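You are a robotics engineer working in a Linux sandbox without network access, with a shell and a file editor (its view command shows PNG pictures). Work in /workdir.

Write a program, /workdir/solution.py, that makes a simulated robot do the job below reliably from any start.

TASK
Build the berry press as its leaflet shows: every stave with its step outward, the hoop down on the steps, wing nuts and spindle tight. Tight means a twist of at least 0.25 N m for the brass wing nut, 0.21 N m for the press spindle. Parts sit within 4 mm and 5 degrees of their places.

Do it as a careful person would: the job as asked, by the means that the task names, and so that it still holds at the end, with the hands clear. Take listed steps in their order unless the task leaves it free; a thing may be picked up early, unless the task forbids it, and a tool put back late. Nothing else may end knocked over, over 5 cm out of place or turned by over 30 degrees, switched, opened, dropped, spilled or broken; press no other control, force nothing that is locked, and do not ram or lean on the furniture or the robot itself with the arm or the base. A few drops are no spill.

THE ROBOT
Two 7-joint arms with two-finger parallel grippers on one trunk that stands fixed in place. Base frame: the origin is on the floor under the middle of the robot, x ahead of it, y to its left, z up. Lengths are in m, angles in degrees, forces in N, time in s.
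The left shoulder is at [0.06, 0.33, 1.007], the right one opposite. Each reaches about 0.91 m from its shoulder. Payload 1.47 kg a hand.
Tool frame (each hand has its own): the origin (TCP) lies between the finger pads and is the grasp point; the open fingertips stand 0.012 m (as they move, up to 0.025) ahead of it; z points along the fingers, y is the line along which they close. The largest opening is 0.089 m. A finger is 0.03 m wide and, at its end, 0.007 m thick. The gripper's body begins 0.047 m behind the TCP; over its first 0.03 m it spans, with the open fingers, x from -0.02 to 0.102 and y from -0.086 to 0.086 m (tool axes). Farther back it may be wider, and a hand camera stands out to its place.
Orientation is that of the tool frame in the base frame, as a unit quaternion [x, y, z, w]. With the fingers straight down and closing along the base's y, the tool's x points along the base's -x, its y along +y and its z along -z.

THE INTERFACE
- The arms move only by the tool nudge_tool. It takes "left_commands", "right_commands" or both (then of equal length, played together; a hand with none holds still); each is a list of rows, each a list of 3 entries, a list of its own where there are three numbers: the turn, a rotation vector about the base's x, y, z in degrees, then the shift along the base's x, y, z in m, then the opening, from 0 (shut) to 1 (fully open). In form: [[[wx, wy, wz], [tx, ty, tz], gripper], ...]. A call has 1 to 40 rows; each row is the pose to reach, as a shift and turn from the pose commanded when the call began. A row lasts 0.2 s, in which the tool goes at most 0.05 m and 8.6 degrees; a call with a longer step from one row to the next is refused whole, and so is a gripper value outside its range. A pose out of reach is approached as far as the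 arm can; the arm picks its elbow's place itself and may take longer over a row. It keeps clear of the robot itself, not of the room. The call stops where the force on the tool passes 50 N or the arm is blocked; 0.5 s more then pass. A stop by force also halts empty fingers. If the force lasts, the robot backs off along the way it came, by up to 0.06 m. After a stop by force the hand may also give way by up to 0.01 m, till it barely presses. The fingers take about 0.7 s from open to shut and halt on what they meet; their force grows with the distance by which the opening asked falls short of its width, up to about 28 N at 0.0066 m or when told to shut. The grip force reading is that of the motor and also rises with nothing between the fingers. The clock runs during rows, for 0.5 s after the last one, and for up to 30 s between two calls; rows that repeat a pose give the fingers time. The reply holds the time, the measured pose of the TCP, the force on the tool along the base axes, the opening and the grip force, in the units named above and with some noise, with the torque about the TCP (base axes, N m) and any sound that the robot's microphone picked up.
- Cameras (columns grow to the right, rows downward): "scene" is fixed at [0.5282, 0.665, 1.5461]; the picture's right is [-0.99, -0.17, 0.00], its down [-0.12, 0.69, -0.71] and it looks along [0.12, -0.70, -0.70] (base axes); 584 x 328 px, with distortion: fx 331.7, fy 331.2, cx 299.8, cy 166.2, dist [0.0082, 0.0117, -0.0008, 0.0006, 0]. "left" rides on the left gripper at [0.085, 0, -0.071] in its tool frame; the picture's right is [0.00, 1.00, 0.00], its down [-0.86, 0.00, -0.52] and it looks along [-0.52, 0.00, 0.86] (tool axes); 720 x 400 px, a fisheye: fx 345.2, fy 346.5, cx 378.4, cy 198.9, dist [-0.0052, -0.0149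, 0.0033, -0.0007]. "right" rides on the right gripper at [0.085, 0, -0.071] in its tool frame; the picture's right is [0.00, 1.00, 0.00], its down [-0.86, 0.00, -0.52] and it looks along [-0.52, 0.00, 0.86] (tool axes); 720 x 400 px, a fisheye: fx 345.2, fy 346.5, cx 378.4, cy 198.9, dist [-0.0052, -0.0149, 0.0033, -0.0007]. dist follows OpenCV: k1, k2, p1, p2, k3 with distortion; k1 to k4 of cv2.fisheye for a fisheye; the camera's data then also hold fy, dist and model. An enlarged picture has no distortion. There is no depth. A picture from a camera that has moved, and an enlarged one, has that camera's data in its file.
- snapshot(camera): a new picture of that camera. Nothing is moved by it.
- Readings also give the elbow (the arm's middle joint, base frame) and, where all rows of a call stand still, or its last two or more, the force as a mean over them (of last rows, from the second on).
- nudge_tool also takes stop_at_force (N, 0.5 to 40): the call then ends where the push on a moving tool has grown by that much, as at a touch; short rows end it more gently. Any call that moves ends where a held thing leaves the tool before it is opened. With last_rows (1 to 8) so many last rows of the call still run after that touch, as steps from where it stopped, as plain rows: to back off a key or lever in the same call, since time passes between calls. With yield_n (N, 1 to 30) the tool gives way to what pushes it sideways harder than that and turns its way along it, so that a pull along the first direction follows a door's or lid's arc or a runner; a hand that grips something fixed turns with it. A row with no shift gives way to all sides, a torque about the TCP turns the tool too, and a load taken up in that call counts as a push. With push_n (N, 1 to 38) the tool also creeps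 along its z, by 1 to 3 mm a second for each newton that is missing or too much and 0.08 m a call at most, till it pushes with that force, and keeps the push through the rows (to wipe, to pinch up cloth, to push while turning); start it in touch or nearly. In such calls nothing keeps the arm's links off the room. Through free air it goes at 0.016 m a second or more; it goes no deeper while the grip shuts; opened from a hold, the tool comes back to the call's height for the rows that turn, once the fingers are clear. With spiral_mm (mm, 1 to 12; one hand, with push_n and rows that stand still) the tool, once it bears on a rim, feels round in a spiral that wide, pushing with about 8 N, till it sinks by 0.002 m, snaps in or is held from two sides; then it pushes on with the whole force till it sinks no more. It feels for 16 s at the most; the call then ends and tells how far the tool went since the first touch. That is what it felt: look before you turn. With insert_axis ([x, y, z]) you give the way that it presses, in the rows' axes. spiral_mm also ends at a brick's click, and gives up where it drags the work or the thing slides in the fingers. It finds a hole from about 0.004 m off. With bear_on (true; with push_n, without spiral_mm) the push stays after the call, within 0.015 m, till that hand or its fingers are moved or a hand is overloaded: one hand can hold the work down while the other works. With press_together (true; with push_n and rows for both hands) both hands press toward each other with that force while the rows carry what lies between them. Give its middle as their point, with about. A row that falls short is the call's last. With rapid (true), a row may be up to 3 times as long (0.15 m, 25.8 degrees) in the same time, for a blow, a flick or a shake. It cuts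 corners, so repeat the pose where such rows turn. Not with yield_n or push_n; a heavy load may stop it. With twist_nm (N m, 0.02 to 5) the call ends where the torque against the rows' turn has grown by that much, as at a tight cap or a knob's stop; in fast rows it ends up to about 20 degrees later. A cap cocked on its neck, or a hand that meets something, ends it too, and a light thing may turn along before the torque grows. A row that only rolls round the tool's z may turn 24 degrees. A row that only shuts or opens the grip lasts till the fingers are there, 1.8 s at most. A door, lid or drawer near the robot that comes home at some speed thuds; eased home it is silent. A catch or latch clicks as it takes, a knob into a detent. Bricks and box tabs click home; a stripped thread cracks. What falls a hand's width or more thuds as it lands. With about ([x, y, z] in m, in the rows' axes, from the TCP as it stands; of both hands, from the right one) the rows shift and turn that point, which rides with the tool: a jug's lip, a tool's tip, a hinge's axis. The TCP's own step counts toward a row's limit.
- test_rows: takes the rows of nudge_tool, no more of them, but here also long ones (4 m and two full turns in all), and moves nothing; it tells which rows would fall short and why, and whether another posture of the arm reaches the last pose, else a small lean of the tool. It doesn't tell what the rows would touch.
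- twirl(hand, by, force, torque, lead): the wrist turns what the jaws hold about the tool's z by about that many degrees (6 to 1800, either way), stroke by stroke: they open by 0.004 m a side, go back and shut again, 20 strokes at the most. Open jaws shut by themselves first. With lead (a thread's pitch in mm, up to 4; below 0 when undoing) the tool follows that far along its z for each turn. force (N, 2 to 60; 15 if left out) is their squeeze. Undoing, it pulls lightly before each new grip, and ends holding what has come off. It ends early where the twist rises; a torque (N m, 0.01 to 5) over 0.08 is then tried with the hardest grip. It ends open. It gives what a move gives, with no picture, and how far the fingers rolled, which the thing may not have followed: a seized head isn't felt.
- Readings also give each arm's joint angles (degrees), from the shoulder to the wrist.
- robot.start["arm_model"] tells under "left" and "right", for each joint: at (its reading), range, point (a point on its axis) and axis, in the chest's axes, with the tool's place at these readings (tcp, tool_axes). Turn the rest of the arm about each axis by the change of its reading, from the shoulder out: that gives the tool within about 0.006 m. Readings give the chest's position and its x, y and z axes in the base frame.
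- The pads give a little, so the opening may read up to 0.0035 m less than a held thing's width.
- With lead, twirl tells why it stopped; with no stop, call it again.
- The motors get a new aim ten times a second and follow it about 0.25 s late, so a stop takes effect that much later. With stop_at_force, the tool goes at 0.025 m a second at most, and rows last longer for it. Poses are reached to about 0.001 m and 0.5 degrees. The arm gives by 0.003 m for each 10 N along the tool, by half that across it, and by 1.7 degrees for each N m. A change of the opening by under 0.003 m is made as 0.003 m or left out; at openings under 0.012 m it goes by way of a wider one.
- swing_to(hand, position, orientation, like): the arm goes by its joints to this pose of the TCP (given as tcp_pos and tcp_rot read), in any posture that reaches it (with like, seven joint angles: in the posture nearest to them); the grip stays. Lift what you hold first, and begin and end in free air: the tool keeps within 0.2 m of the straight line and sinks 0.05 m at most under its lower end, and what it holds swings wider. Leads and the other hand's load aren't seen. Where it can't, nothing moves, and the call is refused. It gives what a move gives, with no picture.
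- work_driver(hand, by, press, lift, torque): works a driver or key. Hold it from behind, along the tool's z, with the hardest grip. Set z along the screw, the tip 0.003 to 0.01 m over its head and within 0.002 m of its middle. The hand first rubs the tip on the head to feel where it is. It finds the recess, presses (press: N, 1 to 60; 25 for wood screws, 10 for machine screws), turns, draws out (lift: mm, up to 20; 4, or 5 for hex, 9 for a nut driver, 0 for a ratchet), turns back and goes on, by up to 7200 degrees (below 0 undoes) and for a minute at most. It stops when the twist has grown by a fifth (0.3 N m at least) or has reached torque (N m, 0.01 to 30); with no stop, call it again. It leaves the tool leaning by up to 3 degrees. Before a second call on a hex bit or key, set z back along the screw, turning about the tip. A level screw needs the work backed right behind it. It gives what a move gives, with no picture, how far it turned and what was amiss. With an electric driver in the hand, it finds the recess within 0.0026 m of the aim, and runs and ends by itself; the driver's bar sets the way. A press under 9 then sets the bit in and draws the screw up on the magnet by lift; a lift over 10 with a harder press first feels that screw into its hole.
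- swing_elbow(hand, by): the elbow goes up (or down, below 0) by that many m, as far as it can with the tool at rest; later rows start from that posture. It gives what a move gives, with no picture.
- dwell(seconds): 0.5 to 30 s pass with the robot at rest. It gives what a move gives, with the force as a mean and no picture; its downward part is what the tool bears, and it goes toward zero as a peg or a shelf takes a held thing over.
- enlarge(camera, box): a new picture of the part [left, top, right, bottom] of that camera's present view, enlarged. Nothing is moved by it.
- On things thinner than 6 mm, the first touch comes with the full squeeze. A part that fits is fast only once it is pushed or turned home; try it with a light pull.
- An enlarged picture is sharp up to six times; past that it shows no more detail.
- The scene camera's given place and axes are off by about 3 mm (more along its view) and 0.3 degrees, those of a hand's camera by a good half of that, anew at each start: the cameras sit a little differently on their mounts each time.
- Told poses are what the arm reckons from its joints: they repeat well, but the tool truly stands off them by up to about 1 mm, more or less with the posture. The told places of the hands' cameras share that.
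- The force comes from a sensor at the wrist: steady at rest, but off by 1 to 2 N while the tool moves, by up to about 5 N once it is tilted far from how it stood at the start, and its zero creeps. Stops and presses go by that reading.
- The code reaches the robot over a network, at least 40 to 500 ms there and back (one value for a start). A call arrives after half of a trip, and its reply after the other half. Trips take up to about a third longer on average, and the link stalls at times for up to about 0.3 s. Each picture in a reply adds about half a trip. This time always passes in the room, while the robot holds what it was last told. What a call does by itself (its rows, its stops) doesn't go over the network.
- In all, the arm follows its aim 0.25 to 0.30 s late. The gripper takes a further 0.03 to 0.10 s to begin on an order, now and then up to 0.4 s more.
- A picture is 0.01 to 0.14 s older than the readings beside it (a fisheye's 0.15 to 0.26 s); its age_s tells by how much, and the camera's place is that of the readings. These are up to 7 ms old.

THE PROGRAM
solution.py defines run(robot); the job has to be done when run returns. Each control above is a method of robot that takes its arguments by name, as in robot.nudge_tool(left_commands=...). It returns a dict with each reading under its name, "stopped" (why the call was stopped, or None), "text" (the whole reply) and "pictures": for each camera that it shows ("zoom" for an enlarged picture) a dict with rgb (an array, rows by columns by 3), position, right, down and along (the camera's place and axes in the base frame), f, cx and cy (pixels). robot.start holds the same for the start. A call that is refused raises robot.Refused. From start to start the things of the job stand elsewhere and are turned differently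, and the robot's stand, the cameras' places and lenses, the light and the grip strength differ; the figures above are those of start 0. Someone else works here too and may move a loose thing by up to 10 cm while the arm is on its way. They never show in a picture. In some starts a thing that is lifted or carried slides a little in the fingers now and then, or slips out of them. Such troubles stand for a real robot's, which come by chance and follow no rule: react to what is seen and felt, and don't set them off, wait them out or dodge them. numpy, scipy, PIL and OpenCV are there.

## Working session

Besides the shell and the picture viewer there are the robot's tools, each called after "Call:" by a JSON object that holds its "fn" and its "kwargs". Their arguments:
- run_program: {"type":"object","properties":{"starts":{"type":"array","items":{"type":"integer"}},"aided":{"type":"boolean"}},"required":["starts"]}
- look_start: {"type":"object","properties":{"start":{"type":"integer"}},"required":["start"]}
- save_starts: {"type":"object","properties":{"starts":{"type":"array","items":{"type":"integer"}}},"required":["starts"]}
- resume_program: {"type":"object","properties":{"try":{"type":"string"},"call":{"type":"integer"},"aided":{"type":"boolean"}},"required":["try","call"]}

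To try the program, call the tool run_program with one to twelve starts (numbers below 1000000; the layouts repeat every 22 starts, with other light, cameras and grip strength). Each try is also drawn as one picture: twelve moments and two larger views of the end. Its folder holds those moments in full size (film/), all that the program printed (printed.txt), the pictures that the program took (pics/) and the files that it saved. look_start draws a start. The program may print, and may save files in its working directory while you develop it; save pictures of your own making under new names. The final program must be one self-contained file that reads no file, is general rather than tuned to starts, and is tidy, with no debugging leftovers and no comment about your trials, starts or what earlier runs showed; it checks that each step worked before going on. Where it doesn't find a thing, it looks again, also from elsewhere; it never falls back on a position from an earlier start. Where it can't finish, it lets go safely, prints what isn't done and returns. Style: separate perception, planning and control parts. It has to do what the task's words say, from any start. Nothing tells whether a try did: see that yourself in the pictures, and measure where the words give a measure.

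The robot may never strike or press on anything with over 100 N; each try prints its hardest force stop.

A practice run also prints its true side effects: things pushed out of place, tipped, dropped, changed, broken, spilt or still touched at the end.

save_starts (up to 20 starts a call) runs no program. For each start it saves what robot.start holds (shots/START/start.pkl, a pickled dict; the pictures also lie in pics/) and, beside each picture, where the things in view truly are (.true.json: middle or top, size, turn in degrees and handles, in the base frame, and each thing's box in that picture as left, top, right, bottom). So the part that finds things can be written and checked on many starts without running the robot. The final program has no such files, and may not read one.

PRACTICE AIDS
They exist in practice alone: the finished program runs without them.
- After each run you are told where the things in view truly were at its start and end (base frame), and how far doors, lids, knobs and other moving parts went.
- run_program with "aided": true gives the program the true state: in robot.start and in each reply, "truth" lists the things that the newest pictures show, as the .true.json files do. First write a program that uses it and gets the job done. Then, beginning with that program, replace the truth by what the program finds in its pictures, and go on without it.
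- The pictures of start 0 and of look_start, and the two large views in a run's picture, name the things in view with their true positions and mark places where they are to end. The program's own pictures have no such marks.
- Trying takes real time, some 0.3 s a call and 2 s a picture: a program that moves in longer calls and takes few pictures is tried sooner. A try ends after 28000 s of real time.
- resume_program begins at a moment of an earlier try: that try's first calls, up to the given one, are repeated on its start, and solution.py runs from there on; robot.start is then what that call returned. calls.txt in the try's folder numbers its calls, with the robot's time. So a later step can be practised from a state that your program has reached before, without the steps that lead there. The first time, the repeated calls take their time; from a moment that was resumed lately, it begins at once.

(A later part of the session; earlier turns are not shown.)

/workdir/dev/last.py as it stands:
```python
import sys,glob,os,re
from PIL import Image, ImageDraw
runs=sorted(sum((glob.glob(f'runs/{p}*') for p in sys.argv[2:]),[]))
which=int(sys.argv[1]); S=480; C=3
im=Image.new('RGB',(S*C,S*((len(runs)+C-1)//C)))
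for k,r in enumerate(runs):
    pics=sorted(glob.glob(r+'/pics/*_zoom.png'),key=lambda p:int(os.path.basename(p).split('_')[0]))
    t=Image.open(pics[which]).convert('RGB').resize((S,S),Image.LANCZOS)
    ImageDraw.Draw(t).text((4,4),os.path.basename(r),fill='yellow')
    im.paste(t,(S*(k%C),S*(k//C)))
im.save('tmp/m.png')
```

Call:
{"fn": "run_program", "kwargs": {"starts": [446,458,459,460,461,468,471,462,463]}}

```text
start 446: the program ran to its end; ended at 1373 s after 583 calls; force stops 0; side effects: none; picture: runs/047_start446/film.png
truly, at the start (base frame, m): berry press pan middle [0.73, 0.1, 0.825], turned -90.0 degrees; oak stave middle [0.572, 0.427, 0.8], turned -3.0 degrees; oak stave middle [0.569, 0.379, 0.8], turned -3.0 degrees; oak stave middle [0.567, 0.331, 0.8], turned -3.0 degrees; oak stave middle [0.628, 0.424, 0.8], turned -3.0 degrees; oak stave middle [0.625, 0.376, 0.8], turned -3.0 degrees; oak stave middle [0.623, 0.328, 0.8], turned -3.0 degrees; oak stave middle [0.56, -0.079, 0.8], turned 178.0 degrees; oak stave middle [0.559, -0.127, 0.8], turned 178.0 degrees; oak stave middle [0.557, -0.175, 0.8], turned 178.0 degrees; oak stave middle [0.616, -0.081, 0.8], turned 178.0 degrees; oak stave middle [0.615, -0.129, 0.8], turned 178.0 degrees; oak stave middle [0.613, -0.177, 0.8], turned 178.0 degrees; steel hoop middle [0.808, 0.349, 0.748], turned 115.0 degrees; round pressing plate middle [0.761, -0.131, 0.766], turned -129.0 degrees; oak cross beam middle [0.572, 0.089, 0.754], turned -94.0 degrees
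truly, at the end (base frame, m): berry press pan middle [0.593, 0.048, 0.825], turned -51.0 degrees; oak stave middle [0.663, 0.083, 0.808], turned -66.0 degrees; oak stave middle [0.531, 0.061, 0.808], turned 84.0 degrees; oak stave middle [0.607, 0.123, 0.808], turned -6.0 degrees; oak stave middle [0.544, 0.095, 0.808], turned 54.0 degrees; oak stave middle [0.571, 0.117, 0.808], turned 24.0 degrees; oak stave middle [0.64, 0.111, 0.808], turned -36.0 degrees; oak stave middle [0.669, 0.048, 0.808], turned -96.0 degrees; oak stave middle [0.628, -0.009, 0.808], turned -156.0 degrees; oak stave middle [0.559, -0.002, 0.808], turned 144.0 degrees; oak stave middle [0.537, 0.026, 0.808], turned 115.0 degrees; oak stave middle [0.656, 0.014, 0.808], turned -126.0 degrees; oak stave middle [0.593, -0.014, 0.808], turned 174.0 degrees; steel hoop middle [0.6, 0.055, 0.847], turned 55.0 degrees; round pressing plate middle [0.601, 0.054, 0.782], turned -147.0 degrees; oak cross beam middle [0.6, 0.054, 0.884], turned -51.0 degrees
The berry press is built.

start 458: the program ran to its end; ended at 1450 s after 587 calls; force stops 0; side effects: none; picture: runs/047_start458/film.png
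truly, at the start (base frame, m): berry press pan middle [0.72, 0.102, 0.825], turned -91.0 degrees; oak stave middle [0.555, 0.422, 0.8], turned -6.0 degrees; oak stave middle [0.55, 0.374, 0.8], turned -6.0 degrees; oak stave middle [0.545, 0.327, 0.8], turned -6.0 degrees; oak stave middle [0.611, 0.417, 0.8], turned -6.0 degrees; oak stave middle [0.606, 0.369, 0.8], turned -6.0 degrees; oak stave middle [0.601, 0.321, 0.8], turned -6.0 degrees; oak stave middle [0.565, -0.092, 0.8], turned 178.0 degrees; oak stave middle [0.564, -0.14, 0.8], turned 178.0 degrees; oak stave middle [0.562, -0.188, 0.8], turned 178.0 degrees; oak stave middle [0.621, -0.094, 0.8], turned 178.0 degrees; oak stave middle [0.62, -0.142, 0.8], turned 178.0 degrees; oak stave middle [0.618, -0.19, 0.8], turned 178.0 degrees; steel hoop middle [0.768, 0.359, 0.748], turned -34.0 degrees; round pressing plate middle [0.737, -0.107, 0.766], turned 176.0 degrees; oak cross beam middle [0.551, 0.099, 0.754], turned -80.0 degrees
truly, at the end (base frame, m): berry press pan middle [0.594, 0.059, 0.825], turned -58.0 degrees; oak stave middle [0.669, 0.084, 0.808], turned -73.0 degrees; oak stave middle [0.552, 0.111, 0.809], turned 47.0 degrees; oak stave middle [0.618, 0.131, 0.808], turned -13.0 degrees; oak stave middle [0.535, 0.08, 0.809], turned 77.0 degrees; oak stave middle [0.582, 0.13, 0.808], turned 17.0 degrees; oak stave middle [0.65, 0.114, 0.808], turned -43.0 degrees; oak stave middle [0.67, 0.048, 0.808], turned -103.0 degrees; oak stave middle [0.622, -0.002, 0.808], turned -163.0 degrees; oak stave middle [0.555, 0.014, 0.809], turned 136.0 degrees; oak stave middle [0.537, 0.044, 0.809], turned 107.0 degrees; oak stave middle [0.653, 0.017, 0.808], turned -133.0 degrees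; oak stave middle [0.587, -0.004, 0.808], turned 167.0 degrees; steel hoop middle [0.604, 0.064, 0.847], turned -87.0 degrees; round pressing plate middle [0.603, 0.063, 0.782], turned 176.0 degrees; oak cross beam middle [0.603, 0.063, 0.884], turned -58.0 degrees
The berry press is built.

start 459: the program ran to its end; ended at 1399 s after 557 calls; force stops 0; side effects: none; picture: runs/047_start459/film.png
truly, at the start (base frame, m): berry press pan middle [0.756, -0.013, 0.825], turned -89.0 degrees; oak stave middle [0.568, 0.296, 0.8], turned 1.0 degrees; oak stave middle [0.569, 0.248, 0.8], turned 1.0 degrees; oak stave middle [0.57, 0.2, 0.8], turned 1.0 degrees; oak stave middle [0.624, 0.297, 0.8], turned 1.0 degrees; oak stave middle [0.625, 0.249, 0.8], turned 1.0 degrees; oak stave middle [0.626, 0.201, 0.8], turned 1.0 degrees; oak stave middle [0.558, -0.188, 0.8], turned -178.0 degrees; oak stave middle [0.56, -0.236, 0.8], turned -178.0 degrees; oak stave middle [0.562, -0.284, 0.8], turned -178.0 degrees; oak stave middle [0.614, -0.186, 0.8], turned -178.0 degrees; oak stave middle [0.616, -0.234, 0.8], turned -178.0 degrees; oak stave middle [0.618, -0.282, 0.8], turned -178.0 degrees; steel hoop middle [0.752, 0.245, 0.748], turned -93.0 degrees; round pressing plate middle [0.848, -0.227, 0.766], turned -6.0 degrees; oak cross beam middle [0.553, 0.007, 0.754], turned -83.0 degrees
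truly, at the end (base frame, m): berry press pan middle [0.6, -0.057, 0.825], turned -55.0 degrees; oak stave middle [0.673, -0.028, 0.808], turned -70.0 degrees; oak stave middle [0.539, -0.039, 0.808], turned 80.0 degrees; oak stave middle [0.62, 0.016, 0.808], turned -10.0 degrees; oak stave middle [0.555, -0.007, 0.808], turned 50.0 degrees; oak stave middle [0.584, 0.013, 0.808], turned 20.0 degrees; oak stave middle [0.653, 0.001, 0.808], turned -40.0 degrees; oak stave middle [0.676, -0.064, 0.808], turned -100.0 degrees; oak stave middle [0.631, -0.117, 0.808], turned -160.0 degrees; oak stave middle [0.563, -0.105, 0.808], turned 140.0 degrees; oak stave middle [0.542, -0.075, 0.808], turned 110.0 degrees; oak stave middle [0.66, -0.096, 0.808], turned -130.0 degrees; oak stave middle [0.595, -0.12, 0.808], turned 170.0 degrees; steel hoop middle [0.609, -0.051, 0.847], turned -141.0 degrees; round pressing plate middle [0.609, -0.052, 0.782], turned 50.0 degrees; oak cross beam middle [0.608, -0.053, 0.884], turned -55.0 degrees
Setback: the beam slipped out of the fingers.
The berry press is built.

start 460: the program ran to its end; ended at 1520 s after 593 calls; force stops 0; side effects: none; picture: runs/047_start460/film.png
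truly, at the start (base frame, m): berry press pan middle [0.775, 0.095, 0.825], turned -87.0 degrees; oak stave middle [0.567, 0.382, 0.8], turned -7.0 degrees; oak stave middle [0.561, 0.335, 0.8], turned -7.0 degrees; oak stave middle [0.555, 0.287, 0.8], turned -7.0 degrees; oak stave middle [0.623, 0.375, 0.8], turned -7.0 degrees; oak stave middle [0.616, 0.327, 0.8], turned -7.0 degrees; oak stave middle [0.61, 0.28, 0.8], turned -7.0 degrees; oak stave middle [0.551, -0.098, 0.8], turned -179.0 degrees; oak stave middle [0.551, -0.146, 0.8], turned -179.0 degrees; oak stave middle [0.552, -0.194, 0.8], turned -179.0 degrees; oak stave middle [0.607, -0.098, 0.8], turned -179.0 degrees; oak stave middle [0.607, -0.146, 0.8], turned -179.0 degrees; oak stave middle [0.608, -0.194, 0.8], turned -179.0 degrees; steel hoop middle [0.769, 0.372, 0.748], turned -169.0 degrees; round pressing plate middle [0.815, -0.151, 0.766], turned 38.0 degrees; oak cross beam middle [0.594, 0.073, 0.754], turned -79.0 degrees
truly, at the end (base frame, m): berry press pan middle [0.597, 0.036, 0.825], turned -59.0 degrees; oak stave middle [0.672, 0.06, 0.808], turned -74.0 degrees; oak stave middle [0.555, 0.088, 0.808], turned 46.0 degrees; oak stave middle [0.622, 0.108, 0.808], turned -14.0 degrees; oak stave middle [0.538, 0.057, 0.808], turned 76.0 degrees; oak stave middle [0.586, 0.107, 0.808], turned 16.0 degrees; oak stave middle [0.653, 0.091, 0.808], turned -44.0 degrees; oak stave middle [0.672, 0.024, 0.808], turned -104.0 degrees; oak stave middle [0.625, -0.026, 0.808], turned -164.0 degrees; oak stave middle [0.557, -0.009, 0.808], turned 136.0 degrees; oak stave middle [0.539, 0.021, 0.808], turned 106.0 degrees; oak stave middle [0.655, -0.008, 0.808], turned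 -134.0 degrees; oak stave middle [0.588, -0.027, 0.808], turned 166.0 degrees; steel hoop middle [0.605, 0.04, 0.847], turned 179.0 degrees; round pressing plate middle [0.606, 0.042, 0.782], turned 46.0 degrees; oak cross beam middle [0.605, 0.041, 0.884], turned -59.0 degrees
The berry press is built.

start 461: the program ran to its end; ended at 1267 s after 569 calls; force stops 0; side effects: none; picture: runs/047_start461/film.png
truly, at the start (base frame, m): berry press pan middle [0.78, 0.0, 0.825], turned -91.0 degrees; oak stave middle [0.547, 0.271, 0.8], turned 2.0 degrees; oak stave middle [0.548, 0.223, 0.8], turned 2.0 degrees; oak stave middle [0.549, 0.175, 0.8], turned 2.0 degrees; oak stave middle [0.603, 0.272, 0.8], turned 2.0 degrees; oak stave middle [0.604, 0.224, 0.8], turned 2.0 degrees; oak stave middle [0.605, 0.176, 0.8], turned 2.0 degrees; oak stave middle [0.539, -0.193, 0.8], turned -176.0 degrees; oak stave middle [0.543, -0.241, 0.8], turned -176.0 degrees; oak stave middle [0.546, -0.289, 0.8], turned -176.0 degrees; oak stave middle [0.595, -0.189, 0.8], turned -176.0 degrees; oak stave middle [0.599, -0.237, 0.8], turned -176.0 degrees; oak stave middle [0.602, -0.285, 0.8], turned -176.0 degrees; steel hoop middle [0.742, 0.267, 0.748], turned 106.0 degrees; round pressing plate middle [0.798, -0.227, 0.766], turned 148.0 degrees; oak cross beam middle [0.562, -0.018, 0.754], turned -107.0 degrees
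truly, at the end (base frame, m): berry press pan middle [0.594, -0.056, 0.825], turned -67.0 degrees; oak stave middle [0.672, -0.042, 0.808], turned -82.0 degrees; oak stave middle [0.56, 0.002, 0.808], turned 38.0 degrees; oak stave middle [0.629, 0.012, 0.808], turned -22.0 degrees; oak stave middle [0.539, -0.026, 0.808], turned 68.0 degrees; oak stave middle [0.594, 0.016, 0.808], turned 8.0 degrees; oak stave middle [0.658, -0.01, 0.808], turned -52.0 degrees; oak stave middle [0.667, -0.078, 0.808], turned -112.0 degrees; oak stave middle [0.613, -0.121, 0.808], turned -172.0 degrees; oak stave middle [0.548, -0.095, 0.808], turned 128.0 degrees; oak stave middle [0.534, -0.062, 0.808], turned 98.0 degrees; oak stave middle [0.646, -0.107, 0.808], turned -142.0 degrees; oak stave middle [0.577, -0.116, 0.808], turned 158.0 degrees; steel hoop middle [0.603, -0.051, 0.847], turned 100.0 degrees; round pressing plate middle [0.604, -0.052, 0.782], turned -122.0 degrees; oak cross beam middle [0.603, -0.053, 0.884], turned -67.0 degrees
Setback: the tube slipped out of the fingers.
Setback: the wing nut slipped out of the fingers.
The berry press is built.

start 468: the program ran to its end; ended at 1376 s after 568 calls; force stops 0; side effects: none; picture: runs/047_start468/film.png
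truly, at the start (base frame, m): berry press pan middle [0.73, 0.1, 0.825], turned -90.0 degrees; oak stave middle [0.572, 0.427, 0.8], turned -3.0 degrees; oak stave middle [0.569, 0.379, 0.8], turned -3.0 degrees; oak stave middle [0.567, 0.331, 0.8], turned -3.0 degrees; oak stave middle [0.628, 0.424, 0.8], turned -3.0 degrees; oak stave middle [0.625, 0.376, 0.8], turned -3.0 degrees; oak stave middle [0.623, 0.328, 0.8], turned -3.0 degrees; oak stave middle [0.56, -0.079, 0.8], turned 178.0 degrees; oak stave middle [0.559, -0.127, 0.8], turned 178.0 degrees; oak stave middle [0.557, -0.175, 0.8], turned 178.0 degrees; oak stave middle [0.616, -0.081, 0.8], turned 178.0 degrees; oak stave middle [0.615, -0.129, 0.8], turned 178.0 degrees; oak stave middle [0.613, -0.177, 0.8], turned 178.0 degrees; steel hoop middle [0.808, 0.349, 0.748], turned 115.0 degrees; round pressing plate middle [0.761, -0.131, 0.766], turned -129.0 degrees; oak cross beam middle [0.572, 0.089, 0.754], turned -94.0 degrees
truly, at the end (base frame, m): berry press pan middle [0.599, 0.058, 0.825], turned -58.0 degrees; oak stave middle [0.673, 0.084, 0.808], turned -72.0 degrees; oak stave middle [0.556, 0.11, 0.808], turned 48.0 degrees; oak stave middle [0.622, 0.13, 0.808], turned -13.0 degrees; oak stave middle [0.539, 0.078, 0.808], turned 77.0 degrees; oak stave middle [0.586, 0.129, 0.808], turned 17.0 degrees; oak stave middle [0.653, 0.114, 0.808], turned -42.0 degrees; oak stave middle [0.674, 0.048, 0.808], turned -102.0 degrees; oak stave middle [0.627, -0.003, 0.808], turned -163.0 degrees; oak stave middle [0.56, 0.012, 0.808], turned 137.0 degrees; oak stave middle [0.54, 0.042, 0.808], turned 107.0 degrees; oak stave middle [0.658, 0.016, 0.808], turned -132.0 degrees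; oak stave middle [0.592, -0.005, 0.808], turned 167.0 degrees; steel hoop middle [0.605, 0.063, 0.847], turned 124.0 degrees; round pressing plate middle [0.607, 0.063, 0.782], turned -123.0 degrees; oak cross beam middle [0.606, 0.062, 0.884], turned -58.0 degrees
Setback: the beam is not where it was.
The berry press is built.

start 471: the program ran to its end; ended at 1383 s after 570 calls; force stops 0; side effects: none; picture: runs/047_start471/film.png
truly, at the start (base frame, m): berry press pan middle [0.705, 0.022, 0.825], turned -89.0 degrees; oak stave middle [0.548, 0.296, 0.8], turned -2.0 degrees; oak stave middle [0.546, 0.248, 0.8], turned -2.0 degrees; oak stave middle [0.545, 0.2, 0.8], turned -2.0 degrees; oak stave middle [0.604, 0.294, 0.8], turned -2.0 degrees; oak stave middle [0.602, 0.246, 0.8], turned -2.0 degrees; oak stave middle [0.601, 0.198, 0.8], turned -2.0 degrees; oak stave middle [0.565, -0.188, 0.8], turned -172.0 degrees; oak stave middle [0.572, -0.236, 0.8], turned -172.0 degrees; oak stave middle [0.578, -0.283, 0.8], turned -172.0 degrees; oak stave middle [0.621, -0.18, 0.8], turned -172.0 degrees; oak stave middle [0.627, -0.228, 0.8], turned -172.0 degrees; oak stave middle [0.634, -0.275, 0.8], turned -172.0 degrees; steel hoop middle [0.727, 0.28, 0.748], turned 2.0 degrees; round pressing plate middle [0.772, -0.196, 0.766], turned -92.0 degrees; oak cross beam middle [0.542, 0.018, 0.754], turned -89.0 degrees
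truly, at the end (base frame, m): berry press pan middle [0.597, -0.058, 0.825], turned -49.0 degrees; oak stave middle [0.666, -0.021, 0.808], turned -64.0 degrees; oak stave middle [0.573, 0.011, 0.808], turned 26.0 degrees; oak stave middle [0.609, 0.018, 0.808], turned -4.0 degrees; oak stave middle [0.547, -0.013, 0.808], turned 56.0 degrees; oak stave middle [0.535, -0.047, 0.808], turned 87.0 degrees; oak stave middle [0.643, 0.006, 0.808], turned -34.0 degrees; oak stave middle [0.673, -0.056, 0.808], turned -94.0 degrees; oak stave middle [0.635, -0.113, 0.808], turned -153.0 degrees; oak stave middle [0.566, -0.109, 0.808], turned 146.0 degrees; oak stave middle [0.542, -0.082, 0.808], turned 116.0 degrees; oak stave middle [0.662, -0.09, 0.808], turned -124.0 degrees; oak stave middle [0.6, -0.121, 0.808], turned 177.0 degrees; steel hoop middle [0.605, -0.051, 0.847], turned -30.0 degrees; round pressing plate middle [0.605, -0.051, 0.782], turned -47.0 degrees; oak cross beam middle [0.604, -0.051, 0.884], turned -49.0 degrees
The berry press is built.

start 462: the program ran to its end; ended at 1356 s after 585 calls; force stops 0; side effects: none; picture: runs/047_start462/film.png
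truly, at the start (base frame, m): berry press pan middle [0.757, -0.015, 0.825], turned -93.0 degrees; oak stave middle [0.563, 0.325, 0.8], turned 1.0 degrees; oak stave middle [0.563, 0.277, 0.8], turned 1.0 degrees; oak stave middle [0.564, 0.229, 0.8], turned 1.0 degrees; oak stave middle [0.619, 0.326, 0.8], turned 1.0 degrees; oak stave middle [0.619, 0.278, 0.8], turned 1.0 degrees; oak stave middle [0.62, 0.23, 0.8], turned 1.0 degrees; oak stave middle [0.536, -0.177, 0.8], turned -180.0 degrees; oak stave middle [0.536, -0.225, 0.8], turned -180.0 degrees; oak stave middle [0.536, -0.273, 0.8], turned -180.0 degrees; oak stave middle [0.592, -0.177, 0.8], turned -180.0 degrees; oak stave middle [0.592, -0.225, 0.8], turned -180.0 degrees; oak stave middle [0.592, -0.273, 0.8], turned -180.0 degrees; steel hoop middle [0.772, 0.246, 0.748], turned -24.0 degrees; round pressing plate middle [0.739, -0.238, 0.766], turned -9.0 degrees; oak cross beam middle [0.566, 0.034, 0.754], turned -73.0 degrees
truly, at the end (base frame, m): berry press pan middle [0.6, -0.036, 0.825], turned -60.0 degrees; oak stave middle [0.675, -0.014, 0.808], turned -75.0 degrees; oak stave middle [0.541, -0.013, 0.808], turned 75.0 degrees; oak stave middle [0.626, 0.036, 0.808], turned -15.0 degrees; oak stave middle [0.559, 0.019, 0.808], turned 45.0 degrees; oak stave middle [0.591, 0.036, 0.808], turned 15.0 degrees; oak stave middle [0.657, 0.018, 0.808], turned -45.0 degrees; oak stave middle [0.675, -0.049, 0.808], turned -105.0 degrees; oak stave middle [0.626, -0.098, 0.808], turned -165.0 degrees; oak stave middle [0.559, -0.08, 0.808], turned 135.0 degrees; oak stave middle [0.541, -0.049, 0.808], turned 105.0 degrees; oak stave middle [0.657, -0.08, 0.808], turned -136.0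 degrees; oak stave middle [0.589, -0.098, 0.808], turned 165.0 degrees; steel hoop middle [0.607, -0.031, 0.847], turned -52.0 degrees; round pressing plate middle [0.608, -0.03, 0.782], turned 23.0 degrees; oak cross beam middle [0.608, -0.031, 0.884], turned -61.0 degrees
The berry press is built.

start 463: the program ran to its end; ended at 1615 s after 658 calls; force stops 0; side effects: none; picture: runs/047_start463/film.png
truly, at the start (base frame, m): berry press pan middle [0.768, -0.016, 0.825], turned -91.0 degrees; oak stave middle [0.575, 0.337, 0.8], turned 0.0 degrees; oak stave middle [0.575, 0.289, 0.8], turned 0.0 degrees; oak stave middle [0.575, 0.241, 0.8], turned 0.0 degrees; oak stave middle [0.631, 0.337, 0.8], turned 0.0 degrees; oak stave middle [0.631, 0.289, 0.8], turned 0.0 degrees; oak stave middle [0.631, 0.241, 0.8], turned 0.0 degrees; oak stave middle [0.543, -0.179, 0.8], turned -179.0 degrees; oak stave middle [0.544, -0.227, 0.8], turned -179.0 degrees; oak stave middle [0.544, -0.275, 0.8], turned -179.0 degrees; oak stave middle [0.599, -0.178, 0.8], turned -179.0 degrees; oak stave middle [0.6, -0.226, 0.8], turned -179.0 degrees; oak stave middle [0.6, -0.274, 0.8], turned -179.0 degrees; steel hoop middle [0.777, 0.239, 0.748], turned -109.0 degrees; round pressing plate middle [0.725, -0.229, 0.766], turned 177.0 degrees; oak cross beam middle [0.591, 0.036, 0.754], turned -81.0 degrees
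truly, at the end (base frame, m): berry press pan middle [0.594, -0.049, 0.825], turned -56.0 degrees; oak stave middle [0.667, -0.021, 0.808], turned -70.0 degrees; oak stave middle [0.579, 0.022, 0.808], turned 19.0 degrees; oak stave middle [0.647, 0.009, 0.808], turned -41.0 degrees; oak stave middle [0.549, 0.002, 0.808], turned 49.0 degrees; oak stave middle [0.534, -0.031, 0.808], turned 79.0 degrees; oak stave middle [0.615, 0.025, 0.808], turned -11.0 degrees; oak stave middle [0.67, -0.057, 0.808], turned -101.0 degrees; oak stave middle [0.624, -0.109, 0.808], turned -161.0 degrees; oak stave middle [0.556, -0.096, 0.808], turned 140.0 degrees; oak stave middle [0.536, -0.066, 0.808], turned 109.0 degrees; oak stave middle [0.654, -0.089, 0.808], turned -131.0 degrees; oak stave middle [0.589, -0.112, 0.808], turned 169.0 degrees; steel hoop middle [0.602, -0.045, 0.847], turned -135.0 degrees; round pressing plate middle [0.603, -0.042, 0.782], turned 58.0 degrees; oak cross beam middle [0.602, -0.044, 0.884], turned -56.0 degrees
Setback: the pan needs another grasp.
Setback: the hand was held up on its way.
Setback: the plate is not where it was.
Setback: the fingers did not get round the plate.
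Setback: the spindle needs another grasp.
Setback: the spindle needs another grasp.
Setback: the spindle needs another grasp.
The berry press is built.
```

```bash
cd /workdir && OMP_NUM_THREADS=1 python dev/last.py -1 047; ls tmp/m.png; diff <(cat src/[1-9]*.py) solution.py && echo same; wc -l solution.py
```

```text
tmp/m.png
same
2426 solution.py
```

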